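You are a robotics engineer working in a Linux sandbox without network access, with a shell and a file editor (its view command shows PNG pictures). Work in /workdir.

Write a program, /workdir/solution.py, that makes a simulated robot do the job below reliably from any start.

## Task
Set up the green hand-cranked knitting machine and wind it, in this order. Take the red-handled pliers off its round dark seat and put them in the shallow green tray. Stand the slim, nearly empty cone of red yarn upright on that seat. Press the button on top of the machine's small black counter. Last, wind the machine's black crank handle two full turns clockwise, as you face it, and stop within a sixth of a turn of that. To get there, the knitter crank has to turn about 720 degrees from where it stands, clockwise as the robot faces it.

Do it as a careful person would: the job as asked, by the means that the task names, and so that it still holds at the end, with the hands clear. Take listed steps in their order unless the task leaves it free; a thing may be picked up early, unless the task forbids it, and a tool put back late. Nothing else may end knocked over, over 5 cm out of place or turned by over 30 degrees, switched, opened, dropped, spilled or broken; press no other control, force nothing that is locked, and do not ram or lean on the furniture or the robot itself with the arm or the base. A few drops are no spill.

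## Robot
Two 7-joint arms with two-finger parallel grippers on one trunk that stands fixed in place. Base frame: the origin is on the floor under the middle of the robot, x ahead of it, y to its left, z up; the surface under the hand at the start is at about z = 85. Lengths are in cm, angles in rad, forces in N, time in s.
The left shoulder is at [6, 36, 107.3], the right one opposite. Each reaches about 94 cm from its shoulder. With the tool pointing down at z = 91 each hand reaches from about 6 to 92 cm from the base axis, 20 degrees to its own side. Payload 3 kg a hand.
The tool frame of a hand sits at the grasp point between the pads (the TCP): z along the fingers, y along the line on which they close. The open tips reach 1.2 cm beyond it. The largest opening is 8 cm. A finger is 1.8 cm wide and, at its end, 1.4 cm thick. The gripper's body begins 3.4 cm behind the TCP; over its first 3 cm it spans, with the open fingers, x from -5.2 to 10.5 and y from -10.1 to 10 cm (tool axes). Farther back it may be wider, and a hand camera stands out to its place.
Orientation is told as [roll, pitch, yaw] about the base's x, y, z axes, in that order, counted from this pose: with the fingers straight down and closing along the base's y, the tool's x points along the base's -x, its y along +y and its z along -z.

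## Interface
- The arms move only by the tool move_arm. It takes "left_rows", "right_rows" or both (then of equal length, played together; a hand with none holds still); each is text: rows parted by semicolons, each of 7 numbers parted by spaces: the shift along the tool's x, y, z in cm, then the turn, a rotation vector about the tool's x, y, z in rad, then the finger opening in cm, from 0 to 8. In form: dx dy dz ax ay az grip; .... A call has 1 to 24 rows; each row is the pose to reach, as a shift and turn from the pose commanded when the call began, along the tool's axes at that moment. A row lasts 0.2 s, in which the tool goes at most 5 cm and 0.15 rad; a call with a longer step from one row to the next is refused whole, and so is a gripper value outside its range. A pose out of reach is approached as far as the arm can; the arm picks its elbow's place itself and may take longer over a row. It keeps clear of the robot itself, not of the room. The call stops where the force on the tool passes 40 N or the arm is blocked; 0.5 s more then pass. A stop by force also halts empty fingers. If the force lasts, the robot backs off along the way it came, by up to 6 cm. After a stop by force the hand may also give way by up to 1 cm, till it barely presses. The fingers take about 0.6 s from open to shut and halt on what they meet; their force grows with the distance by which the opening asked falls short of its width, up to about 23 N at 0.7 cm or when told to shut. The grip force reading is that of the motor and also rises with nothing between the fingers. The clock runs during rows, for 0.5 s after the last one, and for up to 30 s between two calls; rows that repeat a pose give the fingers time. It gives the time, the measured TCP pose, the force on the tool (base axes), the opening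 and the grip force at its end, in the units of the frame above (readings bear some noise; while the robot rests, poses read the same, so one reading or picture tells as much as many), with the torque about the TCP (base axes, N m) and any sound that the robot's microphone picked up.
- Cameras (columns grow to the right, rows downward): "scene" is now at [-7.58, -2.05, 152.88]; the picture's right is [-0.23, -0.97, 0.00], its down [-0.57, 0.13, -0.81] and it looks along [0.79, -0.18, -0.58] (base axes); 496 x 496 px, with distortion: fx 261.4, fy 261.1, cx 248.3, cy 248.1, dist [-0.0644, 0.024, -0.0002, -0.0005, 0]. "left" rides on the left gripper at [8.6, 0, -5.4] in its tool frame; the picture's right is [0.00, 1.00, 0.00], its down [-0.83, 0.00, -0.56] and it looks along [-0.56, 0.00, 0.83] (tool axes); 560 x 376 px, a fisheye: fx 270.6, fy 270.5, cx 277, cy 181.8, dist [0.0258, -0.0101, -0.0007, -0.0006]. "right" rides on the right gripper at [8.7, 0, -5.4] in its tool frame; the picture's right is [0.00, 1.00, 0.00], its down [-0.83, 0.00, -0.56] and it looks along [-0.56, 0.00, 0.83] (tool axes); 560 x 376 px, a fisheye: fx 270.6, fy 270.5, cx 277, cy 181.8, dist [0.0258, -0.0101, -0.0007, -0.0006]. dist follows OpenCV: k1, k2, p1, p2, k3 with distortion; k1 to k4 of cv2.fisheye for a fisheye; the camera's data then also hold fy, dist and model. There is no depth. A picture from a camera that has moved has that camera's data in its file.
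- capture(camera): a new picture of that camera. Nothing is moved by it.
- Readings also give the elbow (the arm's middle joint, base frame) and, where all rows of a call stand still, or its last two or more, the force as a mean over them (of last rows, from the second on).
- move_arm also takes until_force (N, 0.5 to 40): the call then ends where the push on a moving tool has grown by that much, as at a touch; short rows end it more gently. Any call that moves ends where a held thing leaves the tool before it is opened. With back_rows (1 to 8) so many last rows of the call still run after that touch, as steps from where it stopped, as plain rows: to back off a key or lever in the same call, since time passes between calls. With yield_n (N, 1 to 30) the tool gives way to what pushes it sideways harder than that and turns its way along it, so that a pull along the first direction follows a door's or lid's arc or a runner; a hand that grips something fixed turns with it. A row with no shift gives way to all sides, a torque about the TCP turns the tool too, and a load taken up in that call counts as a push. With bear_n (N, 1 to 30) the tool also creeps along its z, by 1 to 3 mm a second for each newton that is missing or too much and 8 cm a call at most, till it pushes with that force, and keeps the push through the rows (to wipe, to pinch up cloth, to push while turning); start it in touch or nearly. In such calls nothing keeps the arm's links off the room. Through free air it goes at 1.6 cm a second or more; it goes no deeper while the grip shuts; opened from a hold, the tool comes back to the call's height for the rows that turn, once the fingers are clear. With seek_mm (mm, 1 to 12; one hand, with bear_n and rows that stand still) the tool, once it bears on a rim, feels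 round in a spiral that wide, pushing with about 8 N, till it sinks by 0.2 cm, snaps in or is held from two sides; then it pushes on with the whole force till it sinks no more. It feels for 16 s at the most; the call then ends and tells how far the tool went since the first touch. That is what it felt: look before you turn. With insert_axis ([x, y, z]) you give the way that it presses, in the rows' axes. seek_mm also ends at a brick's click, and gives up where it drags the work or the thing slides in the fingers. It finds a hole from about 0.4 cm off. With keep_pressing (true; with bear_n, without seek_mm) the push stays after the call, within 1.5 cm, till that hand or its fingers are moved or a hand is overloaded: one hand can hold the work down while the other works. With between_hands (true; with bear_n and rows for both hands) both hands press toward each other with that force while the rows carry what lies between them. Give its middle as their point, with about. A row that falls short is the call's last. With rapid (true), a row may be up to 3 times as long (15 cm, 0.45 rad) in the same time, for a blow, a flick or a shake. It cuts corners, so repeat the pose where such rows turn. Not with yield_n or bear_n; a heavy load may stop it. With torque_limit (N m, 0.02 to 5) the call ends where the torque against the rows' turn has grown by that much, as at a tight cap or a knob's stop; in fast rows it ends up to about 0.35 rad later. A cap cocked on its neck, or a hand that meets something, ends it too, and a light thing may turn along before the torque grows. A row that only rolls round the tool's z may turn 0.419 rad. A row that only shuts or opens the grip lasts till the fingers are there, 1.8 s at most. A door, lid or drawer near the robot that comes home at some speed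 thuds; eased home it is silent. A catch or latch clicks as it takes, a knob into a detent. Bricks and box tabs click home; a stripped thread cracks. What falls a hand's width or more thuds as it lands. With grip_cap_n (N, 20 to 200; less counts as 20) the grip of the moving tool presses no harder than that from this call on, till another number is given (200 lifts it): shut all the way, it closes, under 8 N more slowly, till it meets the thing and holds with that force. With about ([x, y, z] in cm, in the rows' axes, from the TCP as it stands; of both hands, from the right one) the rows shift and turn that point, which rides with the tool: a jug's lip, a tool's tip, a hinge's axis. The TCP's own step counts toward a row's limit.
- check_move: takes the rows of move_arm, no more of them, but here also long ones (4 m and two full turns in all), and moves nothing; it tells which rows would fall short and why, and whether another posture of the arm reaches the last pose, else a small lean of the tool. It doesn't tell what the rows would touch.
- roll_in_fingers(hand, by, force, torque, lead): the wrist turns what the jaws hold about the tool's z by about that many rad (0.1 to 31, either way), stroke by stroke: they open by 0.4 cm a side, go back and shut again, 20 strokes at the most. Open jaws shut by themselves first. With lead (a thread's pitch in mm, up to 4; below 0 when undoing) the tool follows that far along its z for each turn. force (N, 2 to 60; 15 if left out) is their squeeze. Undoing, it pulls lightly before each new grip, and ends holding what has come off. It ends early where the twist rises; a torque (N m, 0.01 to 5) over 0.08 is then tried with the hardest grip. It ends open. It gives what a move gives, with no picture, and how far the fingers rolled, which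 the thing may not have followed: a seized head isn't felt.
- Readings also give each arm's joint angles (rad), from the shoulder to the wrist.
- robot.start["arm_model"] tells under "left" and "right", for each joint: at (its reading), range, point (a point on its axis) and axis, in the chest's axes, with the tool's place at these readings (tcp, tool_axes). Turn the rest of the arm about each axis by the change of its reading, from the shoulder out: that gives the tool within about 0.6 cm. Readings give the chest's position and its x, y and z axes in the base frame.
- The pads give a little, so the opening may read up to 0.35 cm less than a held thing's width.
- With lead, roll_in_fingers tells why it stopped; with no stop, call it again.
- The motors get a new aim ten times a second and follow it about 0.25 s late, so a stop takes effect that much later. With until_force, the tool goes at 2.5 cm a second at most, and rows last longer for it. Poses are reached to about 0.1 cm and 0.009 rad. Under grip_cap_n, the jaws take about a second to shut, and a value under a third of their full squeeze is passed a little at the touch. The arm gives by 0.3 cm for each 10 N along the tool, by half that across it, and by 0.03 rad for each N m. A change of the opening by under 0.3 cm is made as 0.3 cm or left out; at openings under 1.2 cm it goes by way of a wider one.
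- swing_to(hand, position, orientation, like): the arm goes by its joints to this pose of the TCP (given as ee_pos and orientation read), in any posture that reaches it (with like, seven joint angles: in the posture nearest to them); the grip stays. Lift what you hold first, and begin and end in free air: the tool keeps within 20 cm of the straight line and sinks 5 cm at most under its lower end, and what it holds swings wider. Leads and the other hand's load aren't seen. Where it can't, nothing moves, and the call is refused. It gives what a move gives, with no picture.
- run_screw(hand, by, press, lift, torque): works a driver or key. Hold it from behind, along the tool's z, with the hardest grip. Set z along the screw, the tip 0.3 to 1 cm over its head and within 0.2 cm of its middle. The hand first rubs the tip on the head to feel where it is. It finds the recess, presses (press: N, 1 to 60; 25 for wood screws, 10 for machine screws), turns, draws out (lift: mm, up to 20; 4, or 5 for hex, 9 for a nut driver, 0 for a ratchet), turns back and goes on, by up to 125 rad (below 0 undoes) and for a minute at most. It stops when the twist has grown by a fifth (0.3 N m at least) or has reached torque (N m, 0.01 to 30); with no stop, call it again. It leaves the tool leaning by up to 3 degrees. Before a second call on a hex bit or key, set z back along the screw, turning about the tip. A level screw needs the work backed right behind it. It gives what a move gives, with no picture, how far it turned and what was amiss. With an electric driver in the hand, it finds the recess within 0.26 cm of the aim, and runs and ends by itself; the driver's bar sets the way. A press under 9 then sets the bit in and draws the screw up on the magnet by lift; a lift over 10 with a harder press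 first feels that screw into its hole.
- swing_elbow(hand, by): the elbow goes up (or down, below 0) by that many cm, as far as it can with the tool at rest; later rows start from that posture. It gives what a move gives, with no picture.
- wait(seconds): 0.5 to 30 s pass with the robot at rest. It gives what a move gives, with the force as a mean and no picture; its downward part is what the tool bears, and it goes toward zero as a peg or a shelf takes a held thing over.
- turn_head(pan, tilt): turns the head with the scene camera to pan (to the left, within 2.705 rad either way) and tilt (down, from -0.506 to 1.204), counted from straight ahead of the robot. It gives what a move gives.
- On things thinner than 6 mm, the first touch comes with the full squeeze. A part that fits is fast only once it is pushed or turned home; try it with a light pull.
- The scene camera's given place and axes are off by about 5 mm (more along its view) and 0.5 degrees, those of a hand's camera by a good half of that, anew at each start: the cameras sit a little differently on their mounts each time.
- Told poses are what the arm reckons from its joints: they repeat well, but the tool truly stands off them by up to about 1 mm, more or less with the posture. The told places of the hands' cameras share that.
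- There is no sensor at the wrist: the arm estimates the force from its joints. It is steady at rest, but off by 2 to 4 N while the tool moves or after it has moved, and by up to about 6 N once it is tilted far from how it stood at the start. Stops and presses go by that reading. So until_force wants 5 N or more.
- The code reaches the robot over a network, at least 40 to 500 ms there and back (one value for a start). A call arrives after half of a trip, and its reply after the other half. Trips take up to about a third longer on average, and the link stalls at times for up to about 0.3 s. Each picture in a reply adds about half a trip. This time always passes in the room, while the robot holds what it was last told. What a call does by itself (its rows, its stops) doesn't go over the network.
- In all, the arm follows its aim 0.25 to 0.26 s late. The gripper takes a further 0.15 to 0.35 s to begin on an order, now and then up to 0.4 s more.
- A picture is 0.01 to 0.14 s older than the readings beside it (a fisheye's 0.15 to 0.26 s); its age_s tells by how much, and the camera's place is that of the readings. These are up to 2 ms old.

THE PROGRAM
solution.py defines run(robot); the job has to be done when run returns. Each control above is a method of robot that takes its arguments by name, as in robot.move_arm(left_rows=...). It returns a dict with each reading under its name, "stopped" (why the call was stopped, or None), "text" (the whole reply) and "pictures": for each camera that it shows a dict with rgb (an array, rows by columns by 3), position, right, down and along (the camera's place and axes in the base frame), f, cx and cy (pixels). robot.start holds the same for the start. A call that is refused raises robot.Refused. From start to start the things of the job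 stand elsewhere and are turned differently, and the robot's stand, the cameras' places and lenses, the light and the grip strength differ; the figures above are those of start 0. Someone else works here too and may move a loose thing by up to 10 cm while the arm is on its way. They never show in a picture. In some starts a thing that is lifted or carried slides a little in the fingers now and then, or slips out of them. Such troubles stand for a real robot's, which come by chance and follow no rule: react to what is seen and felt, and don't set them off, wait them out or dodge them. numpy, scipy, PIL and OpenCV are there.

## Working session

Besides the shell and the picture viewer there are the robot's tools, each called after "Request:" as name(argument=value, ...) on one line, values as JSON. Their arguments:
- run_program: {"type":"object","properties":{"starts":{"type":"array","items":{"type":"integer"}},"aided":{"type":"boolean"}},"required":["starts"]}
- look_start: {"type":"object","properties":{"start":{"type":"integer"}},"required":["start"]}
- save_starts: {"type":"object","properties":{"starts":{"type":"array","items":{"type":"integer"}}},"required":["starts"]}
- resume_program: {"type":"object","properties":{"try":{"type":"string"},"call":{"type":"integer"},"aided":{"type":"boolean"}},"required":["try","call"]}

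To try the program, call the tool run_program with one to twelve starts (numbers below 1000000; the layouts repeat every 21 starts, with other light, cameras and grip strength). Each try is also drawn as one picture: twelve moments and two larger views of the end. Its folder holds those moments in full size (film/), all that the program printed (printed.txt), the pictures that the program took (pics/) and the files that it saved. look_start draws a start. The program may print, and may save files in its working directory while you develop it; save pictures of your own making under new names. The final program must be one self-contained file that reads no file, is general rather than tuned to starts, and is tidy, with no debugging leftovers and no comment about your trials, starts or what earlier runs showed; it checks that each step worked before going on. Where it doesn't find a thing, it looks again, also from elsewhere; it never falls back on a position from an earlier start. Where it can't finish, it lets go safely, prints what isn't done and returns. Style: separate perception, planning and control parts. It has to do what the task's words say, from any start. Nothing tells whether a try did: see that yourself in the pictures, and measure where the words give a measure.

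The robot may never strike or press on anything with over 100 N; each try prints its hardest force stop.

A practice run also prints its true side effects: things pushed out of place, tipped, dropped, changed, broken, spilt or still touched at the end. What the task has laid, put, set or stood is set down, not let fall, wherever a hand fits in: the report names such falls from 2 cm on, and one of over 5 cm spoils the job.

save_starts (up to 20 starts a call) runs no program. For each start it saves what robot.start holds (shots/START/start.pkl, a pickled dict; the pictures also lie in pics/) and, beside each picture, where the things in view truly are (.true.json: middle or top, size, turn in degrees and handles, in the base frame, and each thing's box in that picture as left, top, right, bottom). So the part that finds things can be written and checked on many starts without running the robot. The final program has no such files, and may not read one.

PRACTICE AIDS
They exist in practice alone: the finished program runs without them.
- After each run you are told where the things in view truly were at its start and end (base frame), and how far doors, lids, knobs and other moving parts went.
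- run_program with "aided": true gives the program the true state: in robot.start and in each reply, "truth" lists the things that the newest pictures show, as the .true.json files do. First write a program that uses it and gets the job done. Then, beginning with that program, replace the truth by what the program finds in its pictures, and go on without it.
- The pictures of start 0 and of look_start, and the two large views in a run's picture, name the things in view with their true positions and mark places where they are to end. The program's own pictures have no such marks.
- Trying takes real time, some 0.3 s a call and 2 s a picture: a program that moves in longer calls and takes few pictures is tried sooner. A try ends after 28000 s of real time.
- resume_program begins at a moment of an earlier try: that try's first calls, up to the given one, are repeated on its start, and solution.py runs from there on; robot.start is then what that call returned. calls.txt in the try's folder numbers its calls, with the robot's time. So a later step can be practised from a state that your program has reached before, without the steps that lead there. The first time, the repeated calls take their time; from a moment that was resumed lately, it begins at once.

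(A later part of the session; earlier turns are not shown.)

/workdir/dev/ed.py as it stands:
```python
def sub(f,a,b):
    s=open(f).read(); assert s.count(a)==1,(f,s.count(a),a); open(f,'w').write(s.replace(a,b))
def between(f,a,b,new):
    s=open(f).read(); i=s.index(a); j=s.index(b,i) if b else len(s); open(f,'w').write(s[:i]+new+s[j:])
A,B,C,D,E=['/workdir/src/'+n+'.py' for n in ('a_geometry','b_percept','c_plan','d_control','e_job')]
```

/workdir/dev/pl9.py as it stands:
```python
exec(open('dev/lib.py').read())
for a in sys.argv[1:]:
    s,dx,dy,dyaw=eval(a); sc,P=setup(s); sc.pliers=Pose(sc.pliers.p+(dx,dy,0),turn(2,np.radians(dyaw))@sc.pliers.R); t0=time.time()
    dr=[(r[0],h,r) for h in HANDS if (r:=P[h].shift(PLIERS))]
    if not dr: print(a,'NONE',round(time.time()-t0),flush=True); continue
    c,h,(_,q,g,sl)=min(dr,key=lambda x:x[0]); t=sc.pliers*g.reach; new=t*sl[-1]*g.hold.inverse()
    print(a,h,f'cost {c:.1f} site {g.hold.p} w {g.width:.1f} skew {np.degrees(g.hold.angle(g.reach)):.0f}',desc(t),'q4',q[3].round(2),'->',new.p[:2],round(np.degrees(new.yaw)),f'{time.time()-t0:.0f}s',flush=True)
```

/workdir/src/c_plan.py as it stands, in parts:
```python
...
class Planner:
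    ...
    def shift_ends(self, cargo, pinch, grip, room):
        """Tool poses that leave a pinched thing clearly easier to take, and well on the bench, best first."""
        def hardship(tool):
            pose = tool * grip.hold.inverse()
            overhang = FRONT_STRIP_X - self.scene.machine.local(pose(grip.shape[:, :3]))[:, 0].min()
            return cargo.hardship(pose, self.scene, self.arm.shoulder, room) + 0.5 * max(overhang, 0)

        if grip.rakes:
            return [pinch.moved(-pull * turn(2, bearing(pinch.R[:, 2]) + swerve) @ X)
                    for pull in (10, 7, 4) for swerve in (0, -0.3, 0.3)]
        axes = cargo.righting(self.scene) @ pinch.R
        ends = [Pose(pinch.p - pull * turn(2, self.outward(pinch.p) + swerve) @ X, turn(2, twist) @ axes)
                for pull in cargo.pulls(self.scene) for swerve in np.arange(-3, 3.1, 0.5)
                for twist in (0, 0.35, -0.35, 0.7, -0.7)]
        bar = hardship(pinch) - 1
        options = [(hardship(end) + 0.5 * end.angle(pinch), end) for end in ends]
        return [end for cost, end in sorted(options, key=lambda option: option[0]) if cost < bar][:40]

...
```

Request:
run_program(starts=[129,3,18], aided=true)

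```text
start 129: the program ran to its end; ended at 155 s after 79 calls; force stops 0; side effects: none; picture: runs/043_start129/film.png
truly, at the start (base frame, cm): pliers middle [96.8, 25.1, 87.9], turned 90.0 degrees; passed sample tray top [73.0, 48.8, 85.4], turned -179.0 degrees; nearly empty cone middle [63.8, 3.4, 93.7], turned 28.0 degrees; knitter supply seat top [96.0, 25.0, 87.1], turned -90.0 degrees; knitter zero button middle [84.0, 11.5, 91.6], slid to -0.0 (shut 0.0, open 0.4); knitter crank middle [77.8, -2.0, 99.0], turned to 0.0 degrees (shut 0.0, open 360.0); wax ring middle [54.0, 3.5, 85.8], turned 90.0 degrees; passed sample tray middle [73.0, 48.8, 86.7], turned -179.0 degrees
truly, at the end (base frame, cm): pliers middle [72.8, 49.4, 86.2], turned -179.0 degrees; passed sample tray top [73.0, 48.8, 85.4], turned -179.0 degrees; nearly empty cone middle [63.8, 3.4, 93.7], turned 28.0 degrees; knitter supply seat top [96.0, 25.0, 87.1], turned -90.0 degrees; knitter zero button middle [84.0, 11.5, 91.6], slid to -0.0 (shut 0.0, open 0.4); knitter crank middle [77.8, -2.0, 99.0], turned to 0.0 degrees (shut 0.0, open 360.0); passed sample tray middle [73.0, 48.8, 86.7], turned -179.0 degrees; hand winder crank middle [71.7, 75.5, 90.2], turned to 0.0 degrees (shut 0.0, open 360.0)
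truly, parts that move: knitter zero button slides from 0 (shut) to 4 (open) mm: -0 at the start, -0 to -0 on the way, -0 at the end; knitter crank turns from 0 (shut) to 360 (open) degrees: 0 at the start, 0 to 0 on the way, 0 at the end; guides drawer slides from 0 (shut) to 360 (open) mm: 0 at the start, 0 to 0 on the way, 0 at the end; knitter cam ring turns from 0 (shut) to 360 (open) degrees: 0 at the start, 0 to 0 on the way, 0 at the end; hand winder crank turns from 0 (shut) to 360 (open) degrees: 0 at the start, 0 to 0 on the way, 0 at the end; hand winder platter turns from 0 (shut) to 360 (open) degrees: 0 at the start, 0 to 0 on the way, 0 at the end
@go l rake x-2.0 sk0 t40 r0 sp0.01 ([96.8, 25.1, 87.9], 90.0, 1) | @go l shift x5.2 sk27 t35 r0 sp0.38 ([94.0, 25.4, 87.9], 105.0, 1) | @go l carry x0.6 sk0 t36 r0 sp0.01 ([92.9, 21.1, 87.9], 138.0, 1) | #49 LOST | !carry #51 LOST | @go l carry x0.6 sk0 t36 r0 sp0.02 ([92.7, 21.2, 87.9], 134.0, 1) | !rise REFUSED | !rise !hoist @end ([72.8, 49.4, 86.2], -179.0, 1) |

start 3: the program ran to its end; ended at 202 s after 104 calls; force stops 0; side effects: none; picture: runs/043_start3/film.png
truly, at the start (base frame, cm): pliers middle [96.8, 25.1, 87.9], turned 90.0 degrees; passed sample tray top [73.0, 48.8, 85.4], turned -179.0 degrees; nearly empty cone middle [63.8, 3.4, 93.7], turned 28.0 degrees; knitter supply seat top [96.0, 25.0, 87.1], turned -90.0 degrees; knitter zero button middle [84.0, 11.5, 91.6], slid to -0.0 (shut 0.0, open 0.4); knitter crank middle [77.8, -2.0, 99.0], turned to 0.0 degrees (shut 0.0, open 360.0); wax ring middle [54.0, 3.5, 85.8], turned 90.0 degrees; knitter cam ring middle [97.0, -2.1, 110.3], turned to 0.0 degrees (shut 0.0, open 360.0); passed sample tray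 middle [73.0, 48.8, 86.7], turned -179.0 degrees
truly, at the end (base frame, cm): pliers middle [73.7, 49.0, 86.2], turned 28.0 degrees; passed sample tray top [73.0, 48.8, 85.4], turned -179.0 degrees; nearly empty cone middle [63.8, 3.4, 93.7], turned 28.0 degrees; knitter supply seat top [96.0, 25.0, 87.1], turned -90.0 degrees; knitter zero button middle [84.0, 11.5, 91.6], slid to -0.0 (shut 0.0, open 0.4); knitter crank middle [77.8, -2.0, 99.0], turned to 0.0 degrees (shut 0.0, open 360.0); passed sample tray middle [73.0, 48.8, 86.7], turned -179.0 degrees; hand winder crank middle [71.7, 75.5, 90.2], turned to 0.0 degrees (shut 0.0, open 360.0); hand winder platter middle [83.0, 75.5, 98.7], turned to 0.0 degrees (shut 0.0, open 360.0)
truly, parts that move: knitter zero button slides from 0 (shut) to 4 (open) mm: -0 at the start, -0 to -0 on the way, -0 at the end; knitter crank turns from 0 (shut) to 360 (open) degrees: 0 at the start, 0 to 0 on the way, 0 at the end; knitter cam ring turns from 0 (shut) to 360 (open) degrees: 0 at the start, 0 to 0 on the way, 0 at the end; guides drawer slides from 0 (shut) to 360 (open) mm: 0 at the start, 0 to 0 on the way, 0 at the end; hand winder crank turns from 0 (shut) to 360 (open) degrees: 0 at the start, 0 to 0 on the way, 0 at the end; hand winder platter turns from 0 (shut) to 360 (open) degrees: 0 at the start, 0 to 0 on the way, 0 at the end
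@go l rake x-2.0 sk0 t35 r0 sp0.00 ([96.8, 25.1, 87.9], 90.0, 1) | @go l shift x4.4 sk35 t35 r3 sp0.42 ([94.7, 24.6, 87.9], 92.0, 1) | #33 LOST | !grasp @go l carry x-3.1 sk0 t24 r4 sp0.20 ([93.3, 23.8, 87.9], 69.0, 1) | #46 LOST | !carry @go l shift x4.3 sk35 t42 r0 sp0.00 ([92.1, 25.0, 87.9], 72.0, 1) | @go l carry x0.1 sk2 t20 r-0 sp0.00 ([81.5, 28.9, 87.3], 5.0, 12) | #78 LOST | !carry @go l carry x0.1 sk2 t25 r-0 sp0.00 ([81.9, 28.9, 87.4], 2.0, 13) | @end ([73.7, 49.0, 86.2], 28.0, 1) |

start 18: the program ran to its end; ended at 84 s after 46 calls; force stops 0; side effects: none; picture: runs/043_start18/film.png
truly, at the start (base frame, cm): pliers middle [87.4, 0.6, 87.9], turned -97.0 degrees; passed sample tray top [48.0, 26.7, 85.4], turned -163.0 degrees; nearly empty cone middle [60.3, 0.1, 93.7], turned 169.0 degrees; knitter supply seat top [86.0, 0.0, 87.1], turned -90.0 degrees; knitter zero button middle [74.0, -13.5, 91.6], slid to -0.0 (shut 0.0, open 0.4); knitter crank middle [67.8, -27.0, 99.0], turned to 0.0 degrees (shut 0.0, open 360.0); passed sample tray middle [48.0, 26.7, 86.7], turned -163.0 degrees; wax ring middle [44.0, -20.5, 85.8], turned 90.0 degrees; knitter cam ring middle [87.0, -27.1, 110.3], turned to 0.0 degrees (shut 0.0, open 360.0)
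truly, at the end (base frame, cm): pliers middle [47.2, 26.7, 86.2], turned -141.0 degrees; passed sample tray top [48.0, 26.7, 85.4], turned -163.0 degrees; nearly empty cone middle [60.3, 0.1, 93.7], turned 169.0 degrees; knitter supply seat top [86.0, 0.0, 87.1], turned -90.0 degrees; knitter zero button middle [74.0, -13.5, 91.6], slid to -0.0 (shut 0.0, open 0.4); knitter crank middle [67.8, -27.0, 99.0], turned to 0.0 degrees (shut 0.0, open 360.0); passed sample tray middle [48.0, 26.7, 86.7], turned -163.0 degrees; hand winder crank middle [61.7, 50.5, 90.2], turned to 0.0 degrees (shut 0.0, open 360.0); hand winder platter middle [73.0, 50.5, 98.7], turned to 0.0 degrees (shut 0.0, open 360.0)
truly, parts that move: knitter zero button slides from 0 (shut) to 4 (open) mm: -0 at the start, -0 to -0 on the way, -0 at the end; knitter crank turns from 0 (shut) to 360 (open) degrees: 0 at the start, 0 to 0 on the way, 0 at the end; knitter cam ring turns from 0 (shut) to 360 (open) degrees: 0 at the start, 0 to 0 on the way, 0 at the end; hand winder platter turns from 0 (shut) to 360 (open) degrees: 0 at the start, 0 to 0 on the way, 0 at the end; hand winder crank turns from 0 (shut) to 360 (open) degrees: 0 at the start, 0 to 0 on the way, 0 at the end; guides drawer slides from 0 (shut) to 360 (open) mm: 0 at the start, 0 to 0 on the way, 0 at the end
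@go l rake x-3.5 sk0 t30 r0 sp0.01 ([87.4, 0.6, 87.9], -97.0, 1) | @go l carry x-0.2 sk0 t36 r0 sp0.46 ([78.7, 2.1, 87.9], -73.0, 1) | @end ([47.2, 26.7, 86.2], -141.0, 1) |
```

```bash
cd /workdir && awk '/#19 /,/#72 /' runs/043_start129/log.txt | grep -v -E "swing_to|capture|let_go|nearly|passed" | cut -c1-175; echo ======; awk '/#19 /,/#82 /' runs/043_start3/log.txt | grep -v -E "swing_to|capture|let_go|nearly|passed|n=1 " | cut -c1-175
```

```text
   #19 move_arm l n=2 t=34.6 p=[94.27, 23.4, 92.63] o=[0.005, 0.696, -3.135] F=[-2.3, 0.5, 0.3] gap=0.0/32.0
   #20 move_arm l n=11 t=37.4 p=[95.12, 23.59, 89.51] o=[-0.007, 0.696, 3.141] F=[-1.8, -1.7, 0.7] gap=0.0/31.9 STOP stopped in row 11 (left hand): the force on the tool chang
grasp left pliers  -> True (0.1s)
   #21 move_arm l n=5 t=39.0 p=[91.08, 23.58, 89.49] o=[-0.007, 0.698, 3.14] F=[0.3, 0.2, 3.0] gap=0.0/32.3
   #22 move_arm l n=6 t=41.0 p=[87.2, 23.56, 99.94] o=[-0.007, 0.696, 3.142] F=[-2.4, -0.1, 1.0] gap=0.0/32.0
   #23 move_arm l n=2 t=42.9 p=[87.2, 23.52, 99.97] o=[-0.005, 0.696, -3.138] F=[-2.5, -0.1, 0.6] gap=7.94/0.0
      true pliers [94.0, 25.4, 87.9] 105.0 1
spot pliers True [92.66 25.47 87.9 ] rpy [ 0.  0. 95.] spread 0.38
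best_plan  1 -> None (2.8s)
best_plan  1 -> ('left', array([ 0.07,  0.99, -0.29,  0.87,  0.87,  1.12,  1.75]), ['grip [5.2  0.   0.76] op 8.0 w 2.4', 'list']) (3.7s)
@go l shift x5.2 sk27 t35 r0 sp0.38 ([94.0, 25.4, 87.9], 105.0, 1)
   #27 move_arm l n=1 t=58.2 p=[90.22, 33.52, 99.57] o=[-0.004, 0.616, 2.123] F=[-0.8, 0.0, -1.3] gap=7.94/0.1
spot pliers True [92.86 25.12 87.9 ] rpy [ 0.  0. 95.] spread 0.38
   #29 move_arm l n=4 t=59.9 p=[91.65, 31.16, 92.35] o=[0.002, 0.611, 2.133] F=[-2.9, 1.1, 0.2] gap=7.94/0.2
spot pliers True [92.76 25.17 87.9 ] rpy [ 0.  0. 95.] spread 0.38
   #31 move_arm l n=12 t=63.2 p=[92.08, 30.28, 88.68] o=[0.0, 0.611, 2.133] F=[-2.2, 0.3, 3.7] gap=7.94/0.1
   #32 move_arm l n=18 t=68.2 p=[92.05, 30.28, 88.68] o=[0.002, 0.613, 2.133] F=[-2.5, 0.0, 2.8] gap=2.47/29.3
   #33 move_arm l n=2 t=69.2 p=[92.05, 30.28, 88.68] o=[0.002, 0.613, 2.133] F=[-1.7, 0.3, 1.5] gap=2.47/43.2
grasp left pliers  -> True (0.1s)
   #34 move_arm l n=8 t=71.5 p=[87.9, 24.65, 88.66] o=[0.002, 0.612, 2.475] F=[-0.1, -0.3, 0.3] gap=2.45/43.6
   #35 move_arm l n=2 t=72.9 p=[87.88, 24.66, 88.66] o=[0.002, 0.611, 2.479] F=[-1.0, 0.5, 0.3] gap=6.14/0.1
   #36 move_arm l n=6 t=74.8 p=[85.26, 26.74, 99.47] o=[0.002, 0.611, 2.479] F=[-2.3, 0.7, -0.2] gap=6.14/0.0
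   #37 move_arm l n=2 t=76.4 p=[85.25, 26.75, 99.52] o=[0.002, 0.611, 2.479] F=[-2.0, 0.6, 0.0] gap=7.94/0.2
      true pliers [92.9, 21.1, 87.9] 138.0 1
spot pliers True [92.67 20.75 87.9 ] rpy [  0.   0. 138.] spread 0.01
best_plan  2 -> ('left', array([-0.56,  1.25,  1.21,  1.15, -0.93,  0.79, -3.47]), ['grip [0.61 0.   0.76] op 8.0 w 4.9']) (2.1s)
@go l carry x0.6 sk0 t36 r0 sp0.01 ([92.9, 21.1, 87.9], 138.0, 1)
   #42 move_arm l n=1 t=89.8 p=[89.58, 23.45, 99.54] o=[0.0, 0.628, 2.415] F=[-1.9, -0.2, 0.6] gap=7.94/0.0
spot pliers True [92.64 20.74 87.9 ] rpy [  0.   0. 138.] spread 0.01
   #44 move_arm l n=4 t=91.5 p=[91.31, 21.95, 92.23] o=[0.001, 0.628, 2.413] F=[-1.4, 0.2, 1.2] gap=7.94/0.0
spot pliers True [92.58 20.72 87.9 ] rpy [  0.   0. 139.] spread 0.02
   #46 move_arm l n=11 t=94.5 p=[92.09, 21.1, 88.63] o=[0.001, 0.628, 2.415] F=[-1.6, 0.5, 1.8] gap=7.94/0.0
   #47 move_arm l n=11 t=97.6 p=[92.07, 21.13, 88.64] o=[0.001, 0.628, 2.413] F=[-1.6, -1.3, 1.4] gap=4.82/22.8
   #48 move_arm l n=2 t=99.0 p=[92.07, 21.15, 88.64] o=[0.002, 0.629, 2.419] F=[-0.9, 0.1, 1.7] gap=4.8/43.5
grasp left pliers  -> True (0.1s)
   #49 move_arm l n=3 t=100.7 p=[92.11, 21.15, 91.77] o=[0.002, 0.629, 2.421] F=[-2.1, -0.3, 0.4] gap=2.16/0.1 STOP stopped in row 3 (left hand): the held thing left the tool;
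carry left pliers  -> False (0.0s)
   #50 wait l n=1 t=101.9 p=[92.1, 21.13, 91.76] o=[0.002, 0.629, 2.421] F=[-2.1, -0.2, 0.5] gap=0.0/31.5
   #51 move_arm l n=6 t=102.5 p=[92.02, 21.3, 92.28] o=[0.0, 0.63, 2.421] F=[-1.6, -0.4, -0.6] gap=0.0/32.2 STOP stopped in row 1 (left hand): the held thing left the tool; th
   #52 move_arm l n=2 t=104.4 p=[92.03, 21.35, 92.31] o=[0.002, 0.628, 2.421] F=[-1.9, 0.0, 0.8] gap=7.99/0.2
      true pliers [92.7, 21.2, 87.9] 134.0 1
spot pliers True [92.4 20.9 87.9] rpy [  0.   0. 134.] spread 0.02
best_plan  3 -> ('left', array([ 0.37,  0.9 , -0.46,  1.12,  1.01,  0.87,  1.93]), ['grip [0.61 0.   0.76] op 8.0 w 4.9']) (2.3s)
@go l carry x0.6 sk0 t36 r0 sp0.02 ([92.7, 21.2, 87.9], 134.0, 1)
   #57 move_arm l n=1 t=118.0 p=[89.48, 23.8, 99.55] o=[-0.002, 0.627, 2.339] F=[-0.4, 1.1, 0.3] gap=7.99/0.0
spot pliers True [92.47 20.8  87.9 ] rpy [  0.   0. 135.] spread 0.01
   #59 move_arm l n=4 t=119.7 p=[91.21, 22.11, 92.26] o=[0.004, 0.633, 2.351] F=[-1.9, 0.7, 0.9] gap=7.99/0.1
spot pliers True [92.48 20.81 87.9 ] rpy [  0.   0. 135.] spread 0.02
   #61 move_arm l n=11 t=122.7 p=[92.06, 21.22, 88.67] o=[-0.003, 0.626, 2.347] F=[-1.0, 1.1, 1.3] gap=7.99/0.0
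   #62 move_arm l n=11 t=126.3 p=[92.1, 21.26, 88.66] o=[0.0, 0.626, 2.35] F=[-1.8, 0.9, 1.0] gap=4.82/23.8
   #63 move_arm l n=2 t=127.5 p=[92.1, 21.27, 88.66] o=[0.0, 0.626, 2.35] F=[-0.9, 1.0, 0.9] gap=4.8/42.7
grasp left pliers  -> True (0.1s)
   #64 move_arm l n=4 t=129.2 p=[92.04, 21.3, 98.57] o=[0.002, 0.625, 2.349] F=[-1.9, 0.7, -1.2] gap=4.8/43.1
rise left 10 -> None (0.0s)
   #65 move_arm l n=3 t=131.6 p=[91.97, 21.32, 104.65] o=[0.003, 0.628, 2.358] F=[-2.3, 0.7, -3.0] gap=4.8/43.8
rise left 6 -> None (0.0s)
hoist left pliers   -> True (0.4s)
   #70 move_arm l n=5 t=144.5 p=[68.57, 48.36, 91.79] o=[-0.004, 0.632, -3.106] F=[-2.2, 0.5, -1.9] gap=4.68/38.0
   #71 move_arm l n=6 t=146.3 p=[72.13, 48.39, 91.76] o=[0.003, 0.626, -3.104] F=[-3.1, 0.2, -2.1] gap=4.68/36.7
======
spot pliers True [95.82 25.03 87.9 ] rpy [ 0.  0. 89.] spread 0.01
   #20 move_arm l n=2 t=36.2 p=[94.17, 23.15, 92.53] o=[-0.003, 0.615, 3.133] F=[0.6, 1.6, -0.7] gap=0.0/22.1
   #21 move_arm l n=12 t=39.3 p=[95.34, 23.01, 89.05] o=[-0.005, 0.606, 3.131] F=[1.1, 1.0, 2.7] gap=0.0/22.2
grasp left pliers  -> True (0.1s)
   #22 move_arm l n=4 t=40.8 p=[91.35, 23.15, 88.95] o=[-0.005, 0.608, 3.129] F=[2.7, 1.6, 2.2] gap=0.0/21.8
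   #23 move_arm l n=6 t=42.6 p=[87.92, 23.13, 99.72] o=[-0.004, 0.606, 3.131] F=[1.5, 1.5, -0.3] gap=0.0/22.0
   #24 move_arm l n=2 t=44.2 p=[87.92, 23.13, 99.84] o=[-0.004, 0.606, 3.131] F=[1.3, 1.7, 0.3] gap=7.99/0.0
      true pliers [94.7, 24.6, 87.9] 92.0 1
spot pliers True [92.86 24.59 87.9 ] rpy [ 0.  0. 80.] spread 0.42
best_plan  1 -> None (2.6s)
best_plan  1 -> ('left', array([ 0.22,  0.94, -0.08,  0.96, -0.52,  0.9 , -1.91]), ['grip [4.4  0.03 1.02] op 8.0 w 2.4', 'list']) (4.1s)
@go l shift x4.4 sk35 t35 r3 sp0.42 ([94.7, 24.6, 87.9], 92.0, 1)
spot pliers True [92.86 24.57 87.9 ] rpy [ 0.  0. 80.] spread 0.41
   #29 move_arm l n=4 t=56.1 p=[92.48, 28.15, 92.55] o=[0.065, 0.611, -2.333] F=[1.1, 1.7, -0.6] gap=7.99/0.1
   #31 move_arm l n=11 t=59.5 p=[93.31, 29.09, 89.2] o=[0.066, 0.606, -2.33] F=[2.3, 2.1, 0.0] gap=7.99/0.2 STOP stopped in row 11 (left hand): the force on the tool changed b
   #32 move_arm l n=18 t=64.8 p=[93.31, 28.96, 89.56] o=[0.068, 0.605, -2.328] F=[0.9, 2.4, 5.8] gap=2.24/7.1
   #33 move_arm l n=2 t=66.4 p=[93.26, 28.95, 89.67] o=[0.059, 0.611, -2.339] F=[1.3, 0.9, 0.9] gap=0.0/21.9 STOP stopped in row 1 (left hand): the held thing left the tool; t
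grasp left pliers  -> False (0.1s)
   #34 move_arm l n=6 t=68.3 p=[90.65, 26.72, 100.51] o=[0.059, 0.611, -2.339] F=[1.5, 1.9, -2.1] gap=0.0/21.8
   #35 move_arm l n=2 t=70.2 p=[90.66, 26.69, 100.56] o=[0.061, 0.611, -2.339] F=[1.3, 1.6, -2.1] gap=7.99/0.0
      true pliers [93.3, 23.8, 87.9] 69.0 1
spot pliers True [92.08 24.26 87.9 ] rpy [ 0.  0. 64.] spread 0.20
best_plan  2 -> ('left', array([ 0.21,  1.02,  0.16,  0.73, -0.56,  1.29, -1.61]), ['grip [-3.05  2.74  0.98] op 4.6 w 1.4']) (3.0s)
@go l carry x-3.1 sk0 t24 r4 sp0.20 ([93.3, 23.8, 87.9], 69.0, 1)
spot pliers True [92.19 24.21 87.9 ] rpy [ 0.  0. 63.] spread 0.20
   #40 move_arm l n=4 t=77.6 p=[87.89, 22.1, 92.65] o=[0.074, 0.424, -2.002] F=[0.6, 0.6, -0.8] gap=7.99/0.2
spot pliers True [92.15 24.28 87.9 ] rpy [ 0.  0. 63.] spread 0.19
   #42 move_arm l n=2 t=79.5 p=[87.89, 22.09, 92.67] o=[0.074, 0.424, -2.002] F=[0.6, 0.6, -0.5] gap=4.59/0.0
   #43 move_arm l n=11 t=82.4 p=[88.26, 22.75, 88.88] o=[0.075, 0.415, -2.0] F=[0.7, -0.1, -0.1] gap=4.59/0.1
   #44 move_arm l n=11 t=85.2 p=[88.26, 22.7, 88.91] o=[0.077, 0.415, -2.002] F=[0.6, -0.5, 0.2] gap=1.35/8.3
   #45 move_arm l n=2 t=86.5 p=[88.26, 22.78, 88.9] o=[0.077, 0.415, -2.002] F=[0.3, 0.3, 0.1] gap=1.32/27.9
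grasp left pliers  -> True (0.1s)
   #46 move_arm l n=7 t=88.2 p=[88.32, 22.74, 95.15] o=[0.077, 0.415, -2.004] F=[0.6, 1.5, -0.5] gap=0.0/21.2 STOP stopped in row 5 (left hand): the held thing left the tool; 
carry left pliers  -> False (0.1s)
   #47 move_arm l n=6 t=90.1 p=[86.94, 21.17, 104.69] o=[0.078, 0.415, -2.004] F=[0.9, 0.8, -1.8] gap=0.0/21.6
   #48 move_arm l n=2 t=91.8 p=[86.94, 21.18, 104.69] o=[0.078, 0.415, -2.004] F=[1.0, 0.9, -2.0] gap=7.99/0.0
      true pliers [92.1, 25.0, 87.9] 72.0 1
spot pliers True [91.39 25.14 87.9 ] rpy [ 0.  0. 72.] spread 0.00
best_plan  3 -> None (2.0s)
best_plan  3 -> ('left', array([ 0.11,  0.82,  0.1 ,  1.21, -0.89,  0.76, -1.79]), ['grip [ 4.33 -0.    0.75] op 8.0 w 2.4', 'list']) (4.9s)
@go l shift x4.3 sk35 t42 r0 sp0.00 ([92.1, 25.0, 87.9], 72.0, 1)
spot pliers True [91.31 25.23 87.9 ] rpy [ 0.  0. 71.] spread 0.00
   #53 move_arm l n=4 t=104.0 p=[91.34, 28.72, 92.13] o=[0.002, 0.733, -2.508] F=[0.9, 1.3, 0.0] gap=7.99/0.1
   #55 move_arm l n=12 t=107.3 p=[92.49, 29.56, 88.59] o=[0.0, 0.731, -2.517] F=[0.0, 1.3, -0.6] gap=7.99/0.0
   #56 move_arm l n=18 t=112.5 p=[92.52, 29.46, 89.08] o=[0.003, 0.737, -2.512] F=[-0.2, -0.6, 5.0] gap=2.64/16.5
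   #57 move_arm l n=2 t=114.0 p=[92.52, 29.48, 89.08] o=[0.007, 0.738, -2.506] F=[0.3, -0.5, 4.9] gap=2.57/26.4
grasp left pliers  -> True (0.1s)
   #58 move_arm l n=12 t=117.1 p=[85.58, 30.07, 88.88] o=[0.0, 0.74, 3.063] F=[1.5, 2.5, 4.0] gap=2.18/26.9
   #59 move_arm l n=2 t=118.3 p=[85.57, 30.07, 88.88] o=[0.0, 0.738, 3.065] F=[1.2, 2.1, -0.2] gap=2.18/26.4 STOP stopped in row 2 (left hand): the force on the tool changed b
   #60 move_arm l n=19 t=119.6 p=[85.57, 30.07, 88.88] o=[0.0, 0.738, 3.065] F=[0.4, 2.1, -0.3] gap=2.18/27.2 STOP stopped in row 3 (left hand): the force on the tool changed 
   #61 move_arm l n=2 t=121.3 p=[85.57, 30.07, 88.87] o=[0.0, 0.738, 3.065] F=[0.4, 2.1, -0.8] gap=6.17/0.0
   #62 move_arm l n=6 t=123.1 p=[81.49, 30.39, 99.29] o=[0.0, 0.737, 3.065] F=[0.3, 1.8, 1.2] gap=6.17/0.1
   #63 move_arm l n=2 t=124.5 p=[81.51, 30.37, 99.32] o=[0.0, 0.738, 3.065] F=[-0.1, 1.4, 1.1] gap=7.99/0.1
      true pliers [81.5, 28.9, 87.3] 5.0 12
spot pliers False [81.41 29.73 87.3 ] rpy [0. 0. 5.] spread 0.00
spot tray True [72.77 48.7  85.  ] rpy [0. 0. 1.] 
search tray -> None (0.3s)
spot pliers True [81.22 29.67 87.52] rpy [ -2. -14.   5.] spread 0.00
search pliers -> None (0.8s)
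best_plan  4 -> ('left', array([-0.02,  0.49,  0.13,  1.69, -0.2 ,  0.63,  0.31]), ['grip [0.13 0.   0.55] op 8.0 w 4.9']) (4.6s)
@go l carry x0.1 sk2 t20 r-0 sp0.00 ([81.5, 28.9, 87.3], 5.0, 12)
spot pliers True [81.3  29.75 87.52] rpy [ -2. -14.   4.] spread 0.01
   #73 move_arm l n=4 t=142.6 p=[80.56, 29.73, 91.99] o=[0.002, -0.349, 0.077] F=[1.6, 0.5, 0.5] gap=7.99/0.0
spot pliers True [81.5  29.73 87.52] rpy [ -2. -14.   5.] spread 0.02
   #75 move_arm l n=13 t=146.2 p=[81.45, 29.64, 87.96] o=[-0.007, -0.347, 0.087] F=[0.5, 1.5, 0.2] gap=7.99/0.1
   #76 move_arm l n=11 t=149.1 p=[81.45, 29.66, 87.97] o=[-0.007, -0.347, 0.087] F=[0.4, 1.5, 0.1] gap=4.88/13.1
   #77 move_arm l n=2 t=150.3 p=[81.44, 29.66, 87.97] o=[-0.007, -0.347, 0.087] F=[0.3, 1.4, 0.1] gap=4.85/27.1
grasp left pliers  -> True (0.1s)
   #78 move_arm l n=7 t=151.9 p=[81.46, 29.66, 93.58] o=[-0.007, -0.339, 0.086] F=[0.5, 0.4, -1.0] gap=0.0/21.8 STOP stopped in row 5 (left hand): the held thing left the tool
carry left pliers  -> False (0.1s)
   #79 move_arm l n=6 t=153.8 p=[79.48, 29.52, 105.2] o=[-0.007, -0.34, 0.087] F=[0.4, 2.7, -1.7] gap=0.0/21.9
   #80 move_arm l n=2 t=155.4 p=[79.48, 29.49, 105.22] o=[-0.007, -0.34, 0.086] F=[0.4, 2.7, -1.5] gap=7.95/0.0
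      true pliers [81.9, 28.9, 87.4] 2.0 13
spot pliers False [82.3  29.85 87.3 ] rpy [0. 0. 2.] spread 0.00
```

```bash
cd /workdir && python - <<'P'
exec(open('dev/ed.py').read())
sub(C,"for pull in (10, 7, 4) for swerve in (0, -0.3, 0.3)]","for pull in (12, 9, 6.5, 4) for swerve in (0, -0.25, 0.25, -0.5, 0.5)]")
P
(OMP_NUM_THREADS=1 python dev/pl9.py 3,-1,0,0 3,0,0,0 3,.5,0,0 3,.5,-.5,0 3,1,0,0 3,1.7,.7,7 3,1.5,0,0  > /tmp/a.txt 2>&1 & OMP_NUM_THREADS=1 python dev/pl9.py 3,2,0,0 3,2.5,0,0 18,0,0,0 18,.7,0,0 18,2,0,0 20,4,0,0 > /tmp/b.txt 2>&1; wait); cat /tmp/a.txt /tmp/b.txt
```

```text
3,-1,0,0 left cost 5.7 site [ 5.31 -0.    0.73] w 2.4 skew 44 tilt 47 hd -46 side 0 q4 1.06 -> [92.99 30.13] 174 5s
3,0,0,0 left cost 5.9 site [5.31 0.02 0.99] w 2.4 skew 44 tilt 47 hd -44 side -3 q4 1.08 -> [94.1  24.96] 154 6s
3,.5,0,0 left cost 4.4 site [-2.    0.54  1.13] w 0.0 skew 0 tilt 40 hd -0 side 0 q4 1.19 -> [86.02 30.85] 90 5s
3,.5,-.5,0 left cost 4.5 site [-2.    0.54  1.13] w 0.0 skew 0 tilt 40 hd -0 side 0 q4 1.18 -> [86.02 30.35] 90 5s
3,1,0,0 left cost 4.5 site [-2.    0.65  1.25] w 0.0 skew 0 tilt 45 hd -0 side 0 q4 1.24 -> [86.52 30.85] 90 5s
3,1.7,.7,7 left cost 5.6 site [-2.    0.76  1.35] w 0.0 skew 0 tilt 50 hd 7 side 0 q4 1.25 -> [86.6  30.23] 97 5s
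3,1.5,0,0 left cost 5.2 site [-2.    0.65  1.25] w 0.0 skew 0 tilt 45 hd -0 side 0 q4 1.21 -> [87.02 30.85] 90 5s
3,2,0,0 left cost 5.5 site [-2.    0.76  1.35] w 0.0 skew 0 tilt 50 hd -0 side 0 q4 1.27 -> [87.52 30.85] 90 5s
3,2.5,0,0 left cost 6.2 site [-2.    1.13  1.62] w 0.0 skew 0 tilt 55 hd -0 side 0 q4 1.31 -> [88.02 30.85] 90 6s
18,0,0,0 left cost 5.5 site [-3.5  -0.51  0.87] w 0.0 skew 0 tilt 30 hd -7 side 0 q4 1.07 -> [76.23  1.97] -97 7s
18,.7,0,0 left cost 5.2 site [-3.5  -0.59  0.99] w 0.0 skew 0 tilt 35 hd -7 side 0 q4 1.16 -> [76.93  1.97] -97 6s
18,2,0,0 left cost 5.3 site [-2.   -0.65  1.25] w 0.0 skew 0 tilt 45 hd -7 side 0 q4 1.23 -> [78.97  4.87] -97 6s
20,4,0,0 left cost 3.7 site [-2.   -0.45  1.01] w 0.0 skew 0 tilt 35 hd -9 side 0 q4 1.16 -> [77.99  3.56] -99 6s
```

```bash
cd /workdir && ls && wc -l src/*.py && cat build.sh && cat dev/pl9.py && cat dev/y.py
```

```text
build.sh
dev
old
pics
runs
shots
solution.py
src
start0
   223 src/a_geometry.py
   506 src/b_percept.py
   828 src/c_plan.py
   159 src/d_control.py
   433 src/e_job.py
  2149 total
#!/bin/bash
cd /workdir
python - "$@" <<'P'
import glob,sys
parts=[open(f).read().strip('\n') for f in sorted(glob.glob('src/*.py'))+sys.argv[1:]]
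open('solution.py','w').write('\n\n\n'.join(parts)+'\n')
P
python -c "import ast;ast.parse(open('solution.py').read())" && wc -l solution.py
exec(open('dev/lib.py').read())
for a in sys.argv[1:]:
    s,dx,dy,dyaw=eval(a); sc,P=setup(s); sc.pliers=Pose(sc.pliers.p+(dx,dy,0),turn(2,np.radians(dyaw))@sc.pliers.R); t0=time.time()
    dr=[(r[0],h,r) for h in HANDS if (r:=P[h].shift(PLIERS))]
    if not dr: print(a,'NONE',round(time.time()-t0),flush=True); continue
    c,h,(_,q,g,sl)=min(dr,key=lambda x:x[0]); t=sc.pliers*g.reach; new=t*sl[-1]*g.hold.inverse()
    print(a,h,f'cost {c:.1f} site {g.hold.p} w {g.width:.1f} skew {np.degrees(g.hold.angle(g.reach)):.0f}',desc(t),'q4',q[3].round(2),'->',new.p[:2],round(np.degrees(new.yaw)),f'{time.time()-t0:.0f}s',flush=True)
def run(robot):
    job = Job(_Spy(robot)); scene, body = job.scene, job.body
    h = job.handle
    def handle(cargo, hand, posture, grip, way=None):
        t = scene.pliers * grip.reach
        print('@go', hand[0], 'rake' if grip.rakes else 'shift' if way else 'carry', f'x{grip.hold.p[0]:.1f} sk{np.degrees(grip.hold.angle(grip.reach)):.0f} t{np.degrees(np.arccos(-t.R[2,2])):.0f} r{np.degrees(np.arcsin(t.R[2,1])):.0f} sp{scene.spread:.2f}', _TRUE['pliers'])
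        return h(cargo, hand, posture, grip, way)
    job.handle = handle
    job.prepare(); job.bring(PLIERS)
    print('@end', _TRUE['pliers'])
```

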